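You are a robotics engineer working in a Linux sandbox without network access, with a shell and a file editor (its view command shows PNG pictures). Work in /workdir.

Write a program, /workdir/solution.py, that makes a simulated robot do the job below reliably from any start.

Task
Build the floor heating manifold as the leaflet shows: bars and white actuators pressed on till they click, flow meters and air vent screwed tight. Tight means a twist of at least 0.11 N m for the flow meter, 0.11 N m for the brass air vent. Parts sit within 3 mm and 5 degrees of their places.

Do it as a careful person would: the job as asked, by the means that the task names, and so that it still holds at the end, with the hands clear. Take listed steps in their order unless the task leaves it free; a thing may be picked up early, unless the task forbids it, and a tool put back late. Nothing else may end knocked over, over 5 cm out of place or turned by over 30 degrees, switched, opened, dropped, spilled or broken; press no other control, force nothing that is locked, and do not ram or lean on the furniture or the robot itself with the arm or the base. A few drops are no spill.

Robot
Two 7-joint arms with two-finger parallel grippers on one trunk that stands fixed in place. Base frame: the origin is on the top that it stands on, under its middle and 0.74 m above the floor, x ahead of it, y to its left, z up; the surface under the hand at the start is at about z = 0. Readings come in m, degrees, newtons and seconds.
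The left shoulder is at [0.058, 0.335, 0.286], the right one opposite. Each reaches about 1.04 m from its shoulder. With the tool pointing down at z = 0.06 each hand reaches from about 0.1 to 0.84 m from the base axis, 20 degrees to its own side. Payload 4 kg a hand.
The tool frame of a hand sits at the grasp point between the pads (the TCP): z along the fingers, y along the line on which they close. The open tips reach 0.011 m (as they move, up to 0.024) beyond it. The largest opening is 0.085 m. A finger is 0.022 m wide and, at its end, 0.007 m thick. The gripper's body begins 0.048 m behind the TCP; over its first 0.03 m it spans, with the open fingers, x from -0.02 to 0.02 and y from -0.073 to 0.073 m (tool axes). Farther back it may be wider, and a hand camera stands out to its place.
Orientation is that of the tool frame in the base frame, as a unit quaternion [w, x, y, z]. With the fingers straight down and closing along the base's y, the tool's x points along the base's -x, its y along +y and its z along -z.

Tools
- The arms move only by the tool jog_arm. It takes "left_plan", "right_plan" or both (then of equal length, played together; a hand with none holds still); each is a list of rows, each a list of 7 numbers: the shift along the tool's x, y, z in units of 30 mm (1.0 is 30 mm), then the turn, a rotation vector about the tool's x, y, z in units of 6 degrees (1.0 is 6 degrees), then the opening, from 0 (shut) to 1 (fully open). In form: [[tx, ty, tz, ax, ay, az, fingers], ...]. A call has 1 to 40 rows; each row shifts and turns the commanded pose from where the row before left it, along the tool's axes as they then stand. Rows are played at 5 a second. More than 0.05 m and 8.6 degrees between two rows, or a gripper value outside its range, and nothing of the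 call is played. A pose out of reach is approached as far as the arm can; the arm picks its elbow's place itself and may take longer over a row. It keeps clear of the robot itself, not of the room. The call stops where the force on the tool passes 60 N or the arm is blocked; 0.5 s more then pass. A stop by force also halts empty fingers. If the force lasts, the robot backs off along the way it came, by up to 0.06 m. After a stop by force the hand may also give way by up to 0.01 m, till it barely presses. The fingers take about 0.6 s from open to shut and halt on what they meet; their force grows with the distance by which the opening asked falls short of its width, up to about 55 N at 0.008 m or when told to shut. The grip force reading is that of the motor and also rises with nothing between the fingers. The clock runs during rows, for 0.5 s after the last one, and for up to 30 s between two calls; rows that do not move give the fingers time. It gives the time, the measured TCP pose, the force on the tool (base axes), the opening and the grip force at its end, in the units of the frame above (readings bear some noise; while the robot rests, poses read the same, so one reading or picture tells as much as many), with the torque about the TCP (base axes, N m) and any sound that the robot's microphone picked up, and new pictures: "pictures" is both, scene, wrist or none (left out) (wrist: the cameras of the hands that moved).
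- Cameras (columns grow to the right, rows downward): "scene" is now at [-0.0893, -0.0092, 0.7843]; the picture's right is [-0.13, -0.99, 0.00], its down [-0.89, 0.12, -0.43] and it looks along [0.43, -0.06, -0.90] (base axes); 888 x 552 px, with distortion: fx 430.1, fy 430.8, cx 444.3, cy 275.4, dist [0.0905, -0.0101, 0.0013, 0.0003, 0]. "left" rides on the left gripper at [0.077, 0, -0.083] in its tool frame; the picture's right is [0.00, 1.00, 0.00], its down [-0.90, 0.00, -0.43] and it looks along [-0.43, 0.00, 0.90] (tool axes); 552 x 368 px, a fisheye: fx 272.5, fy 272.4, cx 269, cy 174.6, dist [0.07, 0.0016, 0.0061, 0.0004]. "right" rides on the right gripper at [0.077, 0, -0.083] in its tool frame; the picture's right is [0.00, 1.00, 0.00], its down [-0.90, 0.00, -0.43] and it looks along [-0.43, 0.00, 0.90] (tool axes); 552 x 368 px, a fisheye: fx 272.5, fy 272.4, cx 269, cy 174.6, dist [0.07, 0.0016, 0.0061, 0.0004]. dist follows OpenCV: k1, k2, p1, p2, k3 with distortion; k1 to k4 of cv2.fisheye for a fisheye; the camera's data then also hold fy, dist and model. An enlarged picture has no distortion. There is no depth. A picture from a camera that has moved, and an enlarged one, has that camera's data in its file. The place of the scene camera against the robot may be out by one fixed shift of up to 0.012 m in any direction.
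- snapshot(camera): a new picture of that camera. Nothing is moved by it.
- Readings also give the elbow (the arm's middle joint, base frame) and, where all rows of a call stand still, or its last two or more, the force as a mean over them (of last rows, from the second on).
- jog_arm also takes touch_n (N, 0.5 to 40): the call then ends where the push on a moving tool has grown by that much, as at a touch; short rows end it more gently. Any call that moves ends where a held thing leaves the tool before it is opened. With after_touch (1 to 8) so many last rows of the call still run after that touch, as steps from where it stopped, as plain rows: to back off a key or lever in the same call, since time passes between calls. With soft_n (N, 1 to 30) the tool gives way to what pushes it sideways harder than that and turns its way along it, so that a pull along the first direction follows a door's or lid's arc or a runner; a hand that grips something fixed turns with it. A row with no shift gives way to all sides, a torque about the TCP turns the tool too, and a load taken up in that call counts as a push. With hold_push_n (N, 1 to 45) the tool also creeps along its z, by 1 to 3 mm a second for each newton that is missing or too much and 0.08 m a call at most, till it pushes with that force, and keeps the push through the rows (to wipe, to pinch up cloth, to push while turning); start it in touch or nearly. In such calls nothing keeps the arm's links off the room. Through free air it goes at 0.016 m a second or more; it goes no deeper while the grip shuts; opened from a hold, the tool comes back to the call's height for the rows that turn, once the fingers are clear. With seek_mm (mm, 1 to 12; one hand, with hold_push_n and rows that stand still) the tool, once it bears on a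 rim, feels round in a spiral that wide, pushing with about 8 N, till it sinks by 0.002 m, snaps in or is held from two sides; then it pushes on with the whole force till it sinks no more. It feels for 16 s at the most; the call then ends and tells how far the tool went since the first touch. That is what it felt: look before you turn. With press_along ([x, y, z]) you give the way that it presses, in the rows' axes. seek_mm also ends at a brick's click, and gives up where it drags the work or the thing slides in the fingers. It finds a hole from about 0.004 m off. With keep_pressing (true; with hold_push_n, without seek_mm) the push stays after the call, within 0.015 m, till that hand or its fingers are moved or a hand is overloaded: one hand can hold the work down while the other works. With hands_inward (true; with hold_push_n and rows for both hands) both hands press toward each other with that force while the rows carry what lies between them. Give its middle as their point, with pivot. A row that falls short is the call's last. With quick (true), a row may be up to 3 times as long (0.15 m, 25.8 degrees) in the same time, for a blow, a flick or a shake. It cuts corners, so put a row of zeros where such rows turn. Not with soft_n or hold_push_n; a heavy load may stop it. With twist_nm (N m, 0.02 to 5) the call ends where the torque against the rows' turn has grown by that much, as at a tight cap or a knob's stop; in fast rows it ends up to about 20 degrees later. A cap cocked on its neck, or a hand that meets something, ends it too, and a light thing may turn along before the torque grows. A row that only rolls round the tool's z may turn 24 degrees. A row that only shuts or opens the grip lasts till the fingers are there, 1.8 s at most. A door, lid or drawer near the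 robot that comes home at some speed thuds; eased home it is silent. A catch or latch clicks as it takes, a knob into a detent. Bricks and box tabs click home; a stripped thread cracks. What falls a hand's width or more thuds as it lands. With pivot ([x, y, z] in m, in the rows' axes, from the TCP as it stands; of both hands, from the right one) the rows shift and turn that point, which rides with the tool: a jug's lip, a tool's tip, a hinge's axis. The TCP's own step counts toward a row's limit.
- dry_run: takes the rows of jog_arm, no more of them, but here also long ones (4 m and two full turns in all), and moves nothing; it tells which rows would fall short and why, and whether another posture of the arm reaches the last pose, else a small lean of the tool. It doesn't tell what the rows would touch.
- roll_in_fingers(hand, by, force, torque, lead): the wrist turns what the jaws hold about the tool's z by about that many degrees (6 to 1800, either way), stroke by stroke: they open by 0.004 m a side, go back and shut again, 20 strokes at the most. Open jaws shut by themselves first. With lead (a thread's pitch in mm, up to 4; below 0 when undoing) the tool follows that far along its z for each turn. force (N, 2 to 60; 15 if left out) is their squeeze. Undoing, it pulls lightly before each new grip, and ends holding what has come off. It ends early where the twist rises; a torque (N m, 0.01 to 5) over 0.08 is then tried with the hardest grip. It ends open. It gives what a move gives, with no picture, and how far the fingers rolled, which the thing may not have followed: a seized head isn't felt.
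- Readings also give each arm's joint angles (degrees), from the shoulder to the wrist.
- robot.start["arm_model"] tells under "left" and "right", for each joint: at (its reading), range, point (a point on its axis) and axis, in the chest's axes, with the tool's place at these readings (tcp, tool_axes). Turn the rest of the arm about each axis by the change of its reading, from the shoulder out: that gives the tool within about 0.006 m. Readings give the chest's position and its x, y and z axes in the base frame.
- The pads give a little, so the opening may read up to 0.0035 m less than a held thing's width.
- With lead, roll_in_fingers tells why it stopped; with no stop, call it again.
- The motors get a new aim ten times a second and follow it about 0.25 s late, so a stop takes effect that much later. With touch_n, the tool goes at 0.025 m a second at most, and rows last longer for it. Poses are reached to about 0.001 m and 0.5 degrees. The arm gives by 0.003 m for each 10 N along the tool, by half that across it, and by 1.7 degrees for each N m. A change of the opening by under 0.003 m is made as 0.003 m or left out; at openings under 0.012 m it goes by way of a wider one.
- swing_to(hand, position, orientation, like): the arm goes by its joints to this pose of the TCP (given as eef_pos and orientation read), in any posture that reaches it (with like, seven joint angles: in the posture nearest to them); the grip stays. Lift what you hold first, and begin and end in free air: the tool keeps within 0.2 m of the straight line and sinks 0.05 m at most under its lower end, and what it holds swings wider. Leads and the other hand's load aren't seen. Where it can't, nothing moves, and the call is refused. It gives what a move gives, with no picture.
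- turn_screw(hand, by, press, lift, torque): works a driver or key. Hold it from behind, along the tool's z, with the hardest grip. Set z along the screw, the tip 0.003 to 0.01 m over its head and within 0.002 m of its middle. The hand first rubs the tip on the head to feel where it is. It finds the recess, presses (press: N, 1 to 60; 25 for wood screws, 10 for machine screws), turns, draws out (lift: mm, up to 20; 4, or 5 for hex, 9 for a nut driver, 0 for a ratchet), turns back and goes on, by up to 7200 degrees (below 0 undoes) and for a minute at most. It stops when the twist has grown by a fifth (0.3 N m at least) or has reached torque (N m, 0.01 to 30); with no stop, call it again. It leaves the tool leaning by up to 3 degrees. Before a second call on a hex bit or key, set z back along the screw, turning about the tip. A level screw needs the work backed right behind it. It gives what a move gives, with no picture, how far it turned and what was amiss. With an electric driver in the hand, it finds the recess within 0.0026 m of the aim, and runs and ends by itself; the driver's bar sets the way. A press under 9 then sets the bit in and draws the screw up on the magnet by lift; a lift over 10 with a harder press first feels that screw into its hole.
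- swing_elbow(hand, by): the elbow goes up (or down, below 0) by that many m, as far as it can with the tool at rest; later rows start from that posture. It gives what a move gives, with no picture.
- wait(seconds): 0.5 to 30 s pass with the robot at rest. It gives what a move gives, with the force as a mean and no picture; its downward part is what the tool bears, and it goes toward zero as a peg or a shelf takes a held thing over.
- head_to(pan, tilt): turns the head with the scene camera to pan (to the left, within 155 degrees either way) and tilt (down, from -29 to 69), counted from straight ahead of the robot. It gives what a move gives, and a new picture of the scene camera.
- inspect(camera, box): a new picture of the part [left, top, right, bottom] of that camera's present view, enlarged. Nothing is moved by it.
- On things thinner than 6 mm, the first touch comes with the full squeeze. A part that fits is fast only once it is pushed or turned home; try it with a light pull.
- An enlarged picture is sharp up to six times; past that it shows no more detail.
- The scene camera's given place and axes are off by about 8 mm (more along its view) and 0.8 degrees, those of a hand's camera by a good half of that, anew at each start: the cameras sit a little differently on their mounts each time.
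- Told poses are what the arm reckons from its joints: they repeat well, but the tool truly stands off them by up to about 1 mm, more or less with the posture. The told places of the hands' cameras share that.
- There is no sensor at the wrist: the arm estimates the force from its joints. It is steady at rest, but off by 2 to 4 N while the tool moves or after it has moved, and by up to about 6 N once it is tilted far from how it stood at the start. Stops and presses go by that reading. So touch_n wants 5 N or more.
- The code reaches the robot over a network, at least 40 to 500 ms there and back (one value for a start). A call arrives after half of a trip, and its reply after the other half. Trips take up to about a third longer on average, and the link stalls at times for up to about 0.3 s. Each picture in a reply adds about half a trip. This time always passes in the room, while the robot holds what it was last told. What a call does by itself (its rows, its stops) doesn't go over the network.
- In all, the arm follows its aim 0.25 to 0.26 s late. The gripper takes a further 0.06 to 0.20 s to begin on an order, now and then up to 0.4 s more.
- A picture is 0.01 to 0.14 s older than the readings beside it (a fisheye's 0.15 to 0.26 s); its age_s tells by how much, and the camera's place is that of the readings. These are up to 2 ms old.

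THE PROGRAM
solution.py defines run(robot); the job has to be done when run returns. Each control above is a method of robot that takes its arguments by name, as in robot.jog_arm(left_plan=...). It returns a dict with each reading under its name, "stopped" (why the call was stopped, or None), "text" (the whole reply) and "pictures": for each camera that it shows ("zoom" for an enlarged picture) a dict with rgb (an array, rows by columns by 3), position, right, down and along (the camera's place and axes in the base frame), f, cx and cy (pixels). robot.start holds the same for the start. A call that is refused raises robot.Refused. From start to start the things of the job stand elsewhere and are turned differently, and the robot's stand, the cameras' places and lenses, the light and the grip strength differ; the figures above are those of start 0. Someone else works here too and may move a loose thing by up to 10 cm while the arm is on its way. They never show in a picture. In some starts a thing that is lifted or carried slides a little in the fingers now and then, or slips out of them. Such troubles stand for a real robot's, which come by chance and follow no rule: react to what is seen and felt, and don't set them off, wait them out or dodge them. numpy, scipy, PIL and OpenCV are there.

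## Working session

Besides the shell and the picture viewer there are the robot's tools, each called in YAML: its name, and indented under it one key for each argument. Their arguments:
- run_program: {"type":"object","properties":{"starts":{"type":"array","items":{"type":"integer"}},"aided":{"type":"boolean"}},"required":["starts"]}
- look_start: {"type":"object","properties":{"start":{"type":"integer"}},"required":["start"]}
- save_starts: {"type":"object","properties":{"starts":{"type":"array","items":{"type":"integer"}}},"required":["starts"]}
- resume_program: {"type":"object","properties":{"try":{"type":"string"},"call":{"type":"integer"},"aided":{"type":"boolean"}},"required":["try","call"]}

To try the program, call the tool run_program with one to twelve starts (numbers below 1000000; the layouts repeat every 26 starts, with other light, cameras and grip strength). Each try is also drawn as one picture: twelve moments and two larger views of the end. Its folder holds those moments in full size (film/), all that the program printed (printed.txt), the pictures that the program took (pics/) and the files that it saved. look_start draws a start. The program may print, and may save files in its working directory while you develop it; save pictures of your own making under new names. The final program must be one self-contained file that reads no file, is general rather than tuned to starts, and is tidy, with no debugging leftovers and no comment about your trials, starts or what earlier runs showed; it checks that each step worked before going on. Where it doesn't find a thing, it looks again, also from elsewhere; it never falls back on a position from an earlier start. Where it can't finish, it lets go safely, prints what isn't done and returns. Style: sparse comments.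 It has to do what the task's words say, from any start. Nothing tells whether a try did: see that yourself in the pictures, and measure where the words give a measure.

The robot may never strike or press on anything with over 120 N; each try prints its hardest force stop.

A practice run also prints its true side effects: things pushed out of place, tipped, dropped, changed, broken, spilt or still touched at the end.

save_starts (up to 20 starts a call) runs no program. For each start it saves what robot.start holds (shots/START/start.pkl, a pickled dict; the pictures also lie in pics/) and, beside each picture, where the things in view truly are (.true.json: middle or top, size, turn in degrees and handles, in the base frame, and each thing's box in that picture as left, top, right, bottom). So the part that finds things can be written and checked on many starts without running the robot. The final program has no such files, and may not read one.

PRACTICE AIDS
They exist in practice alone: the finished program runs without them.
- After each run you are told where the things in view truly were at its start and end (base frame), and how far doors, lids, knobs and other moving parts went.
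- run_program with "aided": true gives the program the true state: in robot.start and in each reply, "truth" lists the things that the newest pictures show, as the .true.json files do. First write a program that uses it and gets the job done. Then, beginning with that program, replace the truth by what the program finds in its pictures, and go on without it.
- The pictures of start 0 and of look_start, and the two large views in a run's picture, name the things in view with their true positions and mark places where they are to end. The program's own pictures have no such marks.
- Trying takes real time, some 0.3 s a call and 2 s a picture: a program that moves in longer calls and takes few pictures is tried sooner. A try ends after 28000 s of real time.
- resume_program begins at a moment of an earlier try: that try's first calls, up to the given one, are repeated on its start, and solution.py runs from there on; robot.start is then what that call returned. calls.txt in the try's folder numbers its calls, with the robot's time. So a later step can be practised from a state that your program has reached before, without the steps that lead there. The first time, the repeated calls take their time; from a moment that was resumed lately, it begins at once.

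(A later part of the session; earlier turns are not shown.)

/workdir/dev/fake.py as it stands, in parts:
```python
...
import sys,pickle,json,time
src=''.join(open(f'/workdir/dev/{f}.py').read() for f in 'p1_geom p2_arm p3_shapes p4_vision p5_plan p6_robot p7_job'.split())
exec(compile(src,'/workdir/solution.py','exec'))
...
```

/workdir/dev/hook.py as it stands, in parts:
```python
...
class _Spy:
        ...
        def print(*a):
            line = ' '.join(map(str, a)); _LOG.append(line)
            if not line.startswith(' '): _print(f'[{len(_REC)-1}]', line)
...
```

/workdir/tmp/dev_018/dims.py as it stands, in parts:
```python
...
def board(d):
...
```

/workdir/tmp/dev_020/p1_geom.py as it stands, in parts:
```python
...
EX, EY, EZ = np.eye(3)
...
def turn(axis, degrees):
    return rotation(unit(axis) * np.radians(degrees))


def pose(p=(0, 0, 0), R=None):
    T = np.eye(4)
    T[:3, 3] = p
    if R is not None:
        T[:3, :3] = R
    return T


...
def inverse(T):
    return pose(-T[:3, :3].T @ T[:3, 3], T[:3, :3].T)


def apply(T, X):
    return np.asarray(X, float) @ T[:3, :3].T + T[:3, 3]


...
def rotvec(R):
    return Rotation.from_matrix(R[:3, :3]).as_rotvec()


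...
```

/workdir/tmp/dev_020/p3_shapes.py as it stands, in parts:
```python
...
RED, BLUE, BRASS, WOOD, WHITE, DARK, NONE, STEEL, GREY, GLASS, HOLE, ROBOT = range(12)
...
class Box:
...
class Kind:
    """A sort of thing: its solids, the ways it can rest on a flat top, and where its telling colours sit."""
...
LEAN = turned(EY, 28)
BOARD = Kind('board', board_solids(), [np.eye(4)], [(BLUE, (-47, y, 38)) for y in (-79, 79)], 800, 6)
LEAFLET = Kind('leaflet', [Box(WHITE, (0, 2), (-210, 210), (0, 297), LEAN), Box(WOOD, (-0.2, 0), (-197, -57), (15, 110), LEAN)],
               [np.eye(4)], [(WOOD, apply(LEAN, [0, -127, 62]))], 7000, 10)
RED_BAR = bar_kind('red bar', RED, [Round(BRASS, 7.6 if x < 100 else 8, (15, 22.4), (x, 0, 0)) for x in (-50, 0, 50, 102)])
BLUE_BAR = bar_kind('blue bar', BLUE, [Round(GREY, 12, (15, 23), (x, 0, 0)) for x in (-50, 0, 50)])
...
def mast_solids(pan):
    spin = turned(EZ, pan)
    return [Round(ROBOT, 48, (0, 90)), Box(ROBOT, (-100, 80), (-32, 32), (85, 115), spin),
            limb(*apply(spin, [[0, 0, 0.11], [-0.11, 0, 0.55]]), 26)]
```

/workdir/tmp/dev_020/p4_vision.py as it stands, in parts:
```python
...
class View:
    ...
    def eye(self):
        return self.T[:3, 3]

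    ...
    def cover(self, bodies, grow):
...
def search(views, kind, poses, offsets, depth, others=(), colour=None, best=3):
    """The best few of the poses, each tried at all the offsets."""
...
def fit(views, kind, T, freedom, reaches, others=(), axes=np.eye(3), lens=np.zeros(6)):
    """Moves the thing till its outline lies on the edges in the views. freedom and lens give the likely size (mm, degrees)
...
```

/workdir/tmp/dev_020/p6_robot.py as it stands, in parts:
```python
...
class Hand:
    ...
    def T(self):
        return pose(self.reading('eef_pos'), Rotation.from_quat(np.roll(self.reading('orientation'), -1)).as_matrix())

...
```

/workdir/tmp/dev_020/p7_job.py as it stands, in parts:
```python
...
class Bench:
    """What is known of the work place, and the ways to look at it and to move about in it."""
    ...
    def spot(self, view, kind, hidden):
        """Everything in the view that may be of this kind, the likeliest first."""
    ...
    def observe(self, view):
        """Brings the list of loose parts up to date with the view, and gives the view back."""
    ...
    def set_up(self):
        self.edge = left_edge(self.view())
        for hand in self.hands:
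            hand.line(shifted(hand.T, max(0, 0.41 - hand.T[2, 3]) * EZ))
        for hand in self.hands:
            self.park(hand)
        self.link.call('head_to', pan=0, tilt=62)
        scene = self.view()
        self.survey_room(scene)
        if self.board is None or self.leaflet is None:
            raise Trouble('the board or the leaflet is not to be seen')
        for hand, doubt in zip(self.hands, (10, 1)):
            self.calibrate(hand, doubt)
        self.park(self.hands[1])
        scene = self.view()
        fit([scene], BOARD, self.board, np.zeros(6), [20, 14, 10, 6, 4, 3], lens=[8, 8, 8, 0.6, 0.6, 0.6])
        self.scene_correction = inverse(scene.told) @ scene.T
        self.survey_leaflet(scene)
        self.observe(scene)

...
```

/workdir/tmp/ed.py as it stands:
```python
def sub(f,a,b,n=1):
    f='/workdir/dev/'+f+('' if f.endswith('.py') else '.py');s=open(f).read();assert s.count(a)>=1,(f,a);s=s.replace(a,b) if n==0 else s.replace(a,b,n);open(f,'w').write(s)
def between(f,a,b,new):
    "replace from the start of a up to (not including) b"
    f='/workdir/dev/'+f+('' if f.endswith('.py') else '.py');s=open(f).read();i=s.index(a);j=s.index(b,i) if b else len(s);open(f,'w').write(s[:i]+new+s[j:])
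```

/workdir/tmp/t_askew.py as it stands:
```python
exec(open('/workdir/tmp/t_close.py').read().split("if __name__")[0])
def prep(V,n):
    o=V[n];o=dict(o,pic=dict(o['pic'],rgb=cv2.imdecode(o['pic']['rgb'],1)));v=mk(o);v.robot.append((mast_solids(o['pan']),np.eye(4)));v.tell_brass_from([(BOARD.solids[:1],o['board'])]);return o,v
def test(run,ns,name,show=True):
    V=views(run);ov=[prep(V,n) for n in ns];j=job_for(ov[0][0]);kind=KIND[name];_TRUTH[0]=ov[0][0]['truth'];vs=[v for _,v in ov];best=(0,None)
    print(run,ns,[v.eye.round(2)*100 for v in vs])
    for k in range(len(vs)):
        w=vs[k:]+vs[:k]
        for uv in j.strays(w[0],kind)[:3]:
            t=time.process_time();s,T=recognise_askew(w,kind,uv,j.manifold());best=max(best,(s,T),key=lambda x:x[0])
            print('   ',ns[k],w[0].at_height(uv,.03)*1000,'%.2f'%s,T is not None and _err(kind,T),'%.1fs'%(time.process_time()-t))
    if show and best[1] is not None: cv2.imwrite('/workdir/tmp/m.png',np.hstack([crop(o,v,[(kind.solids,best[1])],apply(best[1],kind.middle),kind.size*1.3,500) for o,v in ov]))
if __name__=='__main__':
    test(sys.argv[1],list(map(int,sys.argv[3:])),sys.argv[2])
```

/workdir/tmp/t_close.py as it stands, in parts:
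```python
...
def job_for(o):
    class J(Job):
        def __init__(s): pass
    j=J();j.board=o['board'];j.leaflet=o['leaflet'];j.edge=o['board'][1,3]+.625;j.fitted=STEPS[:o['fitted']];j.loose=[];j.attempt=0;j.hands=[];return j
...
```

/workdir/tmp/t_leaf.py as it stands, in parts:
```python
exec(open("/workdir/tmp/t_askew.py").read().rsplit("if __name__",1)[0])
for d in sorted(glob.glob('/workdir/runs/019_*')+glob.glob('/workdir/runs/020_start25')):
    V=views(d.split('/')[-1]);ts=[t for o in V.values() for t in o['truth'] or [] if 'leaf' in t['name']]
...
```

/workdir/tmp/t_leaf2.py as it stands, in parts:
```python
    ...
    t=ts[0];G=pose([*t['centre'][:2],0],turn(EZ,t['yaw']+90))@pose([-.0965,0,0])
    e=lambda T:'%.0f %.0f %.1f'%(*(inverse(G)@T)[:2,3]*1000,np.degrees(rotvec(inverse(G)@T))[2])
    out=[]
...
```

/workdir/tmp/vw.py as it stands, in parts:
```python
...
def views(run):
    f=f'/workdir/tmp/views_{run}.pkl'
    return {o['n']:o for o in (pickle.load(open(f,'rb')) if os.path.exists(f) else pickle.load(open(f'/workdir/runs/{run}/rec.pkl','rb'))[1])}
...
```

View /workdir/tmp/m.png

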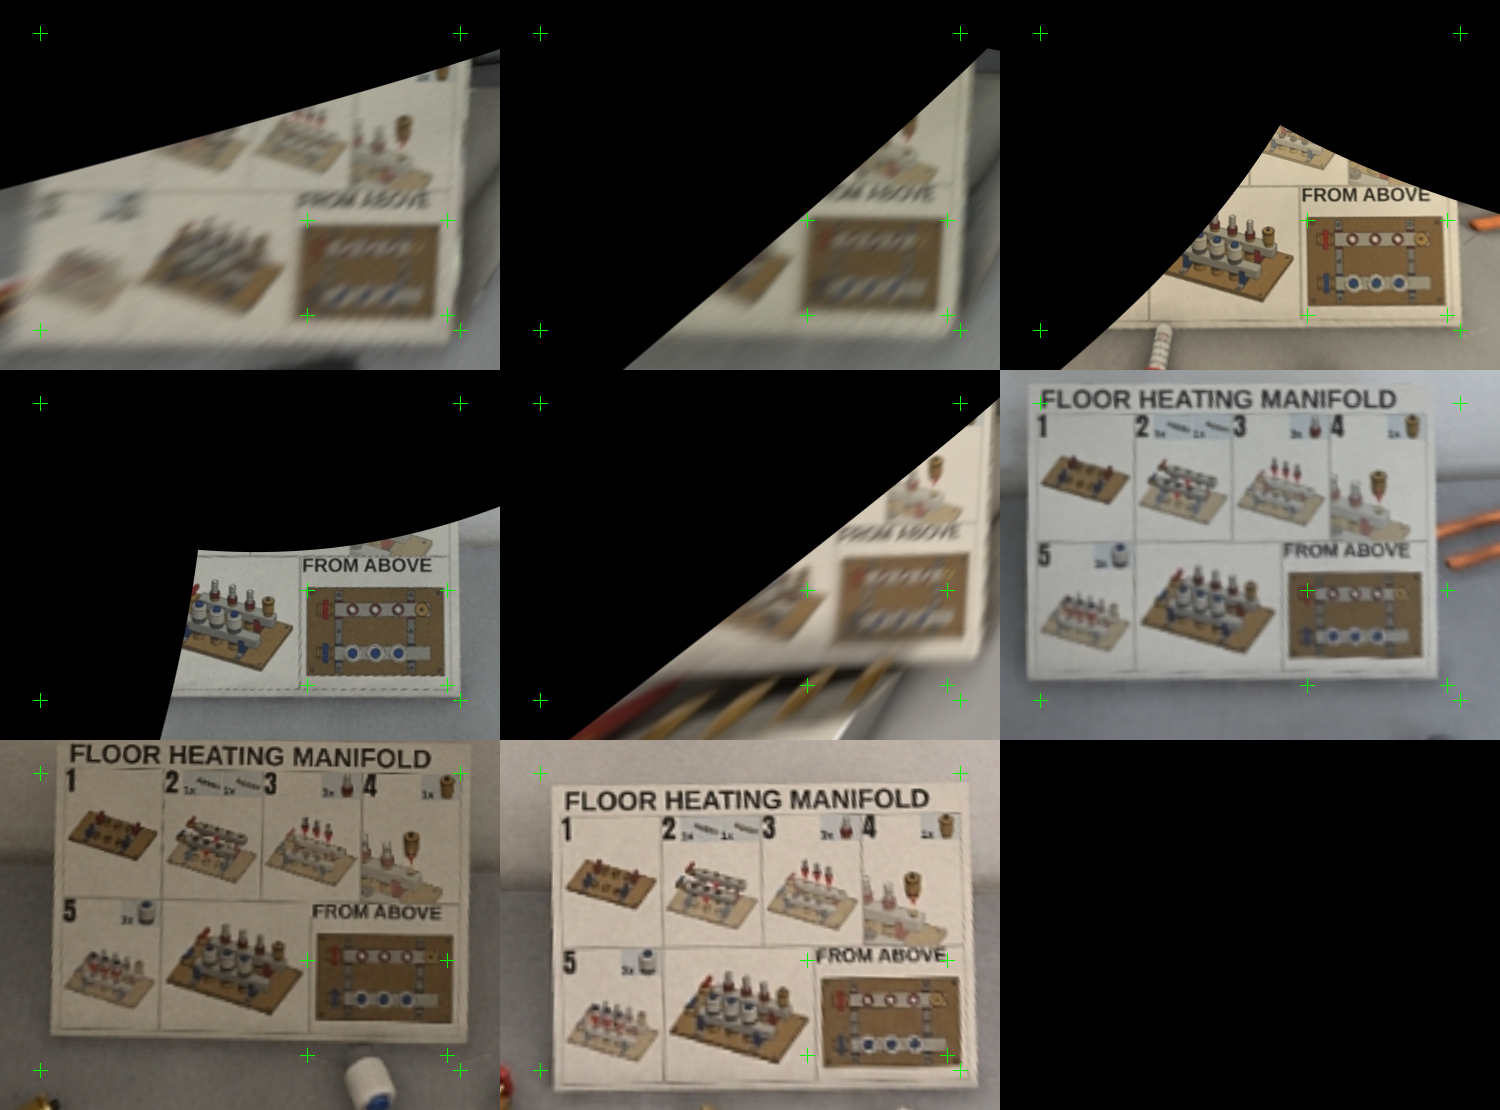

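```bash
cd /workdir && cat > tmp/t_scene.py <<'E'
exec(open("/workdir/tmp/t_askew.py").read().rsplit("if __name__",1)[0])
def miss(v,told,o):
    "mean error with which the corrected view places the true parts"
    P=np.array([t['centre'] for t in o['truth'] if t['name'] in _NAMES]);return P
import re
for d in sorted(glob.glob('/workdir/runs/019_*')+glob.glob('/workdir/runs/020_*')+glob.glob('/workdir/runs/018_*')):
    log=open(d+'/log.txt').read();m=re.search(r'set_up scene (.*)',log);blk=log[:m.start()].split('observe')[-1]
    E=np.array([[float(x) for x in e.split()] for e in re.findall(r'err \[([^\]]*)\]',blk)])
    print(d[-11:],m[1],'n',len(E),'median err',np.median(E,0)[:2],re.search(r'survey_room.*board (\[.*?\])',log)[1],re.findall(r'calibrate.*board (\[.*?\])',log)[-1])
E
OPENBLAS_NUM_THREADS=1 python3 tmp/t_scene.py | cut -c1-200
```

```text
018_start10 [ 2.8 -4.7 10.3] [ 0.3 -0.3 -0.1] n 7 median err [-0.5  0. ] [ 283.1 -177.9    0. ] [ 295.  -174.8    0. ]
018_start11 [  3.4   2.4 -10.4] [-0.1  0.4 -0. ] n 8 median err [1.7 0.9] [299.5 -66.1   0. ] [295.2 -75.1   0. ]
018_start12 [ -3.5  -2.2 -15.3] [ 0.5 -0.1 -0.2] n 7 median err [ 2.2 -1.6] [ 281.8 -175.     0. ] [ 294.8 -174.9    0. ]
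018_start13 [-6.6 -0.1 -5.1] [ 0.2 -0.4 -0.6] n 8 median err [-0.2 -0.2] [ 289.6 -185.5    0. ] [ 294.9 -174.5    0. ]
018_start14 [ 3.5 -1.1  7.5] [-0.2 -0.4 -0.5] n 8 median err [ 0.6 -1.1] [296.9  23.7   0. ] [295.6  25.    0. ]
018_start15 [5.2 0.2 6.2] [ 0.3 -0.1  0. ] n 6 median err [-0.2 -0.2] [ 290.2 -171.9    0. ] [ 294.8 -174.8    0. ]
018_start16 [ 5.9 -0.6  2.3] [-0.3  0.2  0.1] n 8 median err [0.8 0. ] [ 250.4 -216.3    0. ] [ 245.6 -224.6    0. ]
/018_start3 [4.3 0.3 2.6] [ 0.1  0.2 -0.4] n 8 median err [ 0.5 -0.4] [ 290.7 -168.1    0. ] [ 294.3 -175.     0. ]
/018_start6 [ 3.2  1.7 10.3] [ 0.1 -0.5 -0.3] n 8 median err [-0.4 -0.9] [ 294.5 -181.7    0. ] [ 295.2 -174.9    0. ]
/018_start9 [  0.4   7.  -14.1] [-0.4  0.2 -0. ] n 8 median err [ 0.7 -1.4] [ 309.4 -169.8    0. ] [ 295.1 -175.     0. ]
019_start10 [ 2.8 -4.2 11.1] [ 0.3 -0.3 -0.3] n 7 median err [-1.6 -0.4] [ 283.4 -177.9    0. ] [ 294.8 -174.8    0. ]
019_start12 [ -4.3  -1.1 -16.3] [ 0.6 -0.  -0.3] n 8 median err [ 1.2 -1.8] [ 282.3 -175.1    0. ] [ 294.8 -175.     0. ]
019_start17 [  5.1   6.  -14.3] [-0.4  0.4  0.2] n 8 median err [-0.1  0.2] [308.7 -63.8   0. ] [295.5 -74.8   0. ]
019_start18 [-6.2 -2.5 -7.2] [ 0.5 -0.6 -0.6] n 8 median err [-0.5 -1.3] [ 279.6 -236.2    0. ] [ 294.5 -225.     0. ]
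019_start19 [-0.4  2.1 -4.8] [ 0.2 -0.1  0.2] n 8 median err [ 0.1 -0.7] [ 293.8 -174.8    0. ] [ 294.7 -174.6    0. ]
019_start20 [ 2.7 -2.4 -3.2] [ 0.4 -0.2  0.2] n 8 median err [0.4 0.2] [236.8  75.3   0. ] [245.4  75.8   0. ]
019_start21 [ 2.1 -0.1  3.9] [0.1 0.  0.4] n 8 median err [-0.6 -0.4] [ 293.5 -173.3    0. ] [ 295.1 -174.9    0. ]
019_start22 [ -2.3  -1.7 -10.6] [ 0.1  0.1 -0.1] n 7 median err [-12.3  21.2] [ 276.5 -203.     0. ] [ 295.1 -224.3    0. ]
019_start23 [ 7.3 -1.4 -0.7] [0.  0.4 0.3] n 8 median err [21.5 -2.3] [ 264.8 -161.4    0. ] [ 244.7 -175.5    0. ]
019_start24 [-1.5  0.7 11.6] [ 0.1 -0.2 -0.1] n 8 median err [28.4  1.1] [269.4  70.7   0. ] [245.1  75.    0. ]
020_start10 [ 2.  -4.7  9.9] [ 0.4 -0.3  0.1] n 7 median err [-0.3  0.8] [ 283.3 -177.7    0. ] [ 295.1 -174.6    0. ]
020_start12 [ -4.3  -1.6 -16.2] [ 0.6 -0.  -0.2] n 8 median err [ 1.9 -1.6] [ 282.  -174.9    0. ] [ 294.8 -174.9    0. ]
020_start17 [  5.4   6.  -14.3] [-0.4  0.3  0.2] n 8 median err [0.1 0.1] [308.8 -63.7   0. ] [295.6 -74.7   0. ]
020_start20 [ 2.3 -2.4 -3.1] [ 0.4 -0.1  0.4] n 8 median err [1.  0.3] [236.7  75.2   0. ] [245.3  75.8   0. ]
020_start22 [ -2.6  -0.9 -11.9] [ 0.1  0.2 -0.3] n 7 median err [-16.1  20.7] [ 276.2 -203.2   -0. ] [ 295.2 -224.2   -0. ]
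020_start25 [-7.6  1.  -7.9] [-0.2 -0.2 -0.1] n 7 median err [-24.1  -3.8] [ 275.7 -183.8    0. ] [ 295.3 -174.9    0. ]
```

```bash
cd /workdir && python3 - <<'E'
import sys; sys.path.insert(0,'tmp')
from ed import *
between('p3_shapes',"LEAFLET = Kind(","RED_BAR =","""LEAFLET = Kind('leaflet', [Box(WHITE, (0, 2), (-210, 210), (3, 300), LEAN), Box(WOOD, (-0.2, 0), (-195, -56), (22, 112), LEAN)],
               [np.eye(4)], [(WOOD, apply(LEAN, [0, -125, 67]))], 7000, 10)
""")
sub('p7_job',"""        for hand, doubt in zip(self.hands, (10, 1)):""","""        rough = self.board
        for hand, doubt in zip(self.hands, (10, 1)):""")
sub('p7_job',"""        fit([scene], BOARD, self.board, np.zeros(6), [20, 14, 10, 6, 4, 3], lens=[8, 8, 8, 0.6, 0.6, 0.6])""",
"""        scene.T = self.board @ inverse(rough) @ scene.T
        fit([scene], BOARD, self.board, np.zeros(6), [10, 6, 4, 3], lens=[8, 8, 8, 0.6, 0.6, 0.6])""")
E
cat > tmp/t_scene2.py <<'E'
exec(open("/workdir/tmp/t_askew.py").read().rsplit("if __name__",1)[0])
import re
for d in sorted(glob.glob('/workdir/runs/019_*')+glob.glob('/workdir/runs/020_start25')+glob.glob('/workdir/runs/018_start1[13456]'))[int(sys.argv[1])::2]:
    V=views(d.split('/')[-1]);ns=[k for k in V if V[k]['by']=='set_up'];o,v=prep(V,ns[-1]);j=job_for(o);board=o['board']
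    j.board=None;o1=V[ns[-2]];v1=mk(dict(o1,pic=dict(o1['pic'],rgb=cv2.imdecode(o1['pic']['rgb'],1))));v1.robot.append((mast_solids(0),np.eye(4)));j.edge=None
    rough=j.spot(v1,BOARD,v1.cover(v1.robot,0))[0].T;j.board=board
    v.T=board@inverse(rough)@v.T;fit([v],BOARD,board,np.zeros(6),[10,6,4,3],lens=[8,8,8,.6,.6,.6])
    f=j.spot(v,LEAFLET,v.cover(v.robot,0));j.leaflet=f[0].T
    ts=[t for o_ in V.values() for t in o_['truth'] or [] if 'leaf' in t['name']]
    t=ts[0];G=pose([*t['centre'][:2],0],turn(EZ,t['yaw']+90))@pose([-.0965,0,0]);e=lambda T:'%.0f %.0f %.1f'%(*(inverse(G)@T)[:2,3]*1000,np.degrees(rotvec(inverse(G)@T))[2])
    j.loose=[];j.hands=[];Bench.observe.__closure__[[getattr(c.cell_contents,'__name__','')=='observe' for c in Bench.observe.__closure__].index(True)].cell_contents(j,v)
    E=[min((th.middle-t['centre'] for t in o['truth']),key=np.linalg.norm)[:2]*1000 for th in j.loose]
    print(d[-11:],'leaflet',e(f[0].T),'%.2f'%f[0].score,'z %.1f'%(f[0].T[2,3]*1000),'parts',len(E),np.median(E,0),np.abs(E).max(0))
E
OPENBLAS_NUM_THREADS=1 python3 tmp/t_scene2.py 0 & OPENBLAS_NUM_THREADS=1 python3 tmp/t_scene2.py 1; wait
```

```text
018_start11 leaflet 1 -3 0.1 0.63 z -1.7 parts 8 [1.8 1.2] [5.4 4.1]
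018_start14 leaflet 3 -2 1.0 0.66 z -1.7 parts 8 [ 0.2 -1.2] [2.8 2.1]
018_start16 leaflet 3 -2 0.6 0.63 z -1.7 parts 9 [0.6 0.4] [5.7 4.3]
019_start12 leaflet 4 -2 -0.8 0.62 z -1.7 parts 7 [ 2.3 -2.3] [3.1 4. ]
019_start18 leaflet -2 -3 0.8 0.67 z -1.7 parts 8 [-0.8 -1.3] [1.9 3.2]
019_start20 leaflet 3 -1 0.7 0.67 z -1.7 parts 8 [0.6 0.2] [3.6 1.5]
019_start22 leaflet 1 -2 0.5 0.60 z -1.7 parts 7 [2.3 1.7] [6.4 7.2]
019_start24 leaflet 3 -3 -0.1 0.67 z -1.7 parts 8 [1.4 1. ] [3.7 9.7]
018_start13 leaflet 6 0 -1.7 0.57 z -1.7 parts 8 [ 0.5 -0.2] [8. 1.]
018_start15 leaflet 2 -2 0.2 0.61 z -1.7 parts 6 [-0.2 -0.2] [1.2 3.2]
019_start10 leaflet 1 0 1.0 0.58 z -1.7 parts 7 [-3.1  0.2] [4.8 4.7]
019_start17 leaflet 3 -1 0.1 0.57 z -1.7 parts 8 [-0.2  0.5] [2.7 2.6]
019_start19 leaflet 5 -0 -1.0 0.59 z -1.7 parts 8 [-0.1 -1.1] [2.1 1.7]
019_start21 leaflet 7 1 -2.1 0.59 z -1.7 parts 8 [ 0.2 -0.7] [8.9 6.6]
019_start23 leaflet 1 -6 0.6 0.55 z -1.7 parts 8 [ 1.  -0.5] [3.5 8.8]
020_start25 leaflet 4 -0 0.0 0.62 z -1.7 parts 8 [-1.3 -1.6] [10.7  7.6]
```

```bash
cd /workdir && wc -l dev/p*.py && cat dev/build.sh
```

```text
   67 dev/p1_geom.py
   94 dev/p2_arm.py
  230 dev/p3_shapes.py
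  314 dev/p4_vision.py
  321 dev/p5_plan.py
  165 dev/p6_robot.py
  669 dev/p7_job.py
 1860 total
#!/bin/bash
cd /workdir/dev; cat p1_geom.py p2_arm.py p3_shapes.py p4_vision.py p5_plan.py p6_robot.py p7_job.py > ../solution.py
[ "$1" = final ] || cat hook.py >> ../solution.py
python3 -m py_compile ../solution.py && wc -l ../solution.py
```

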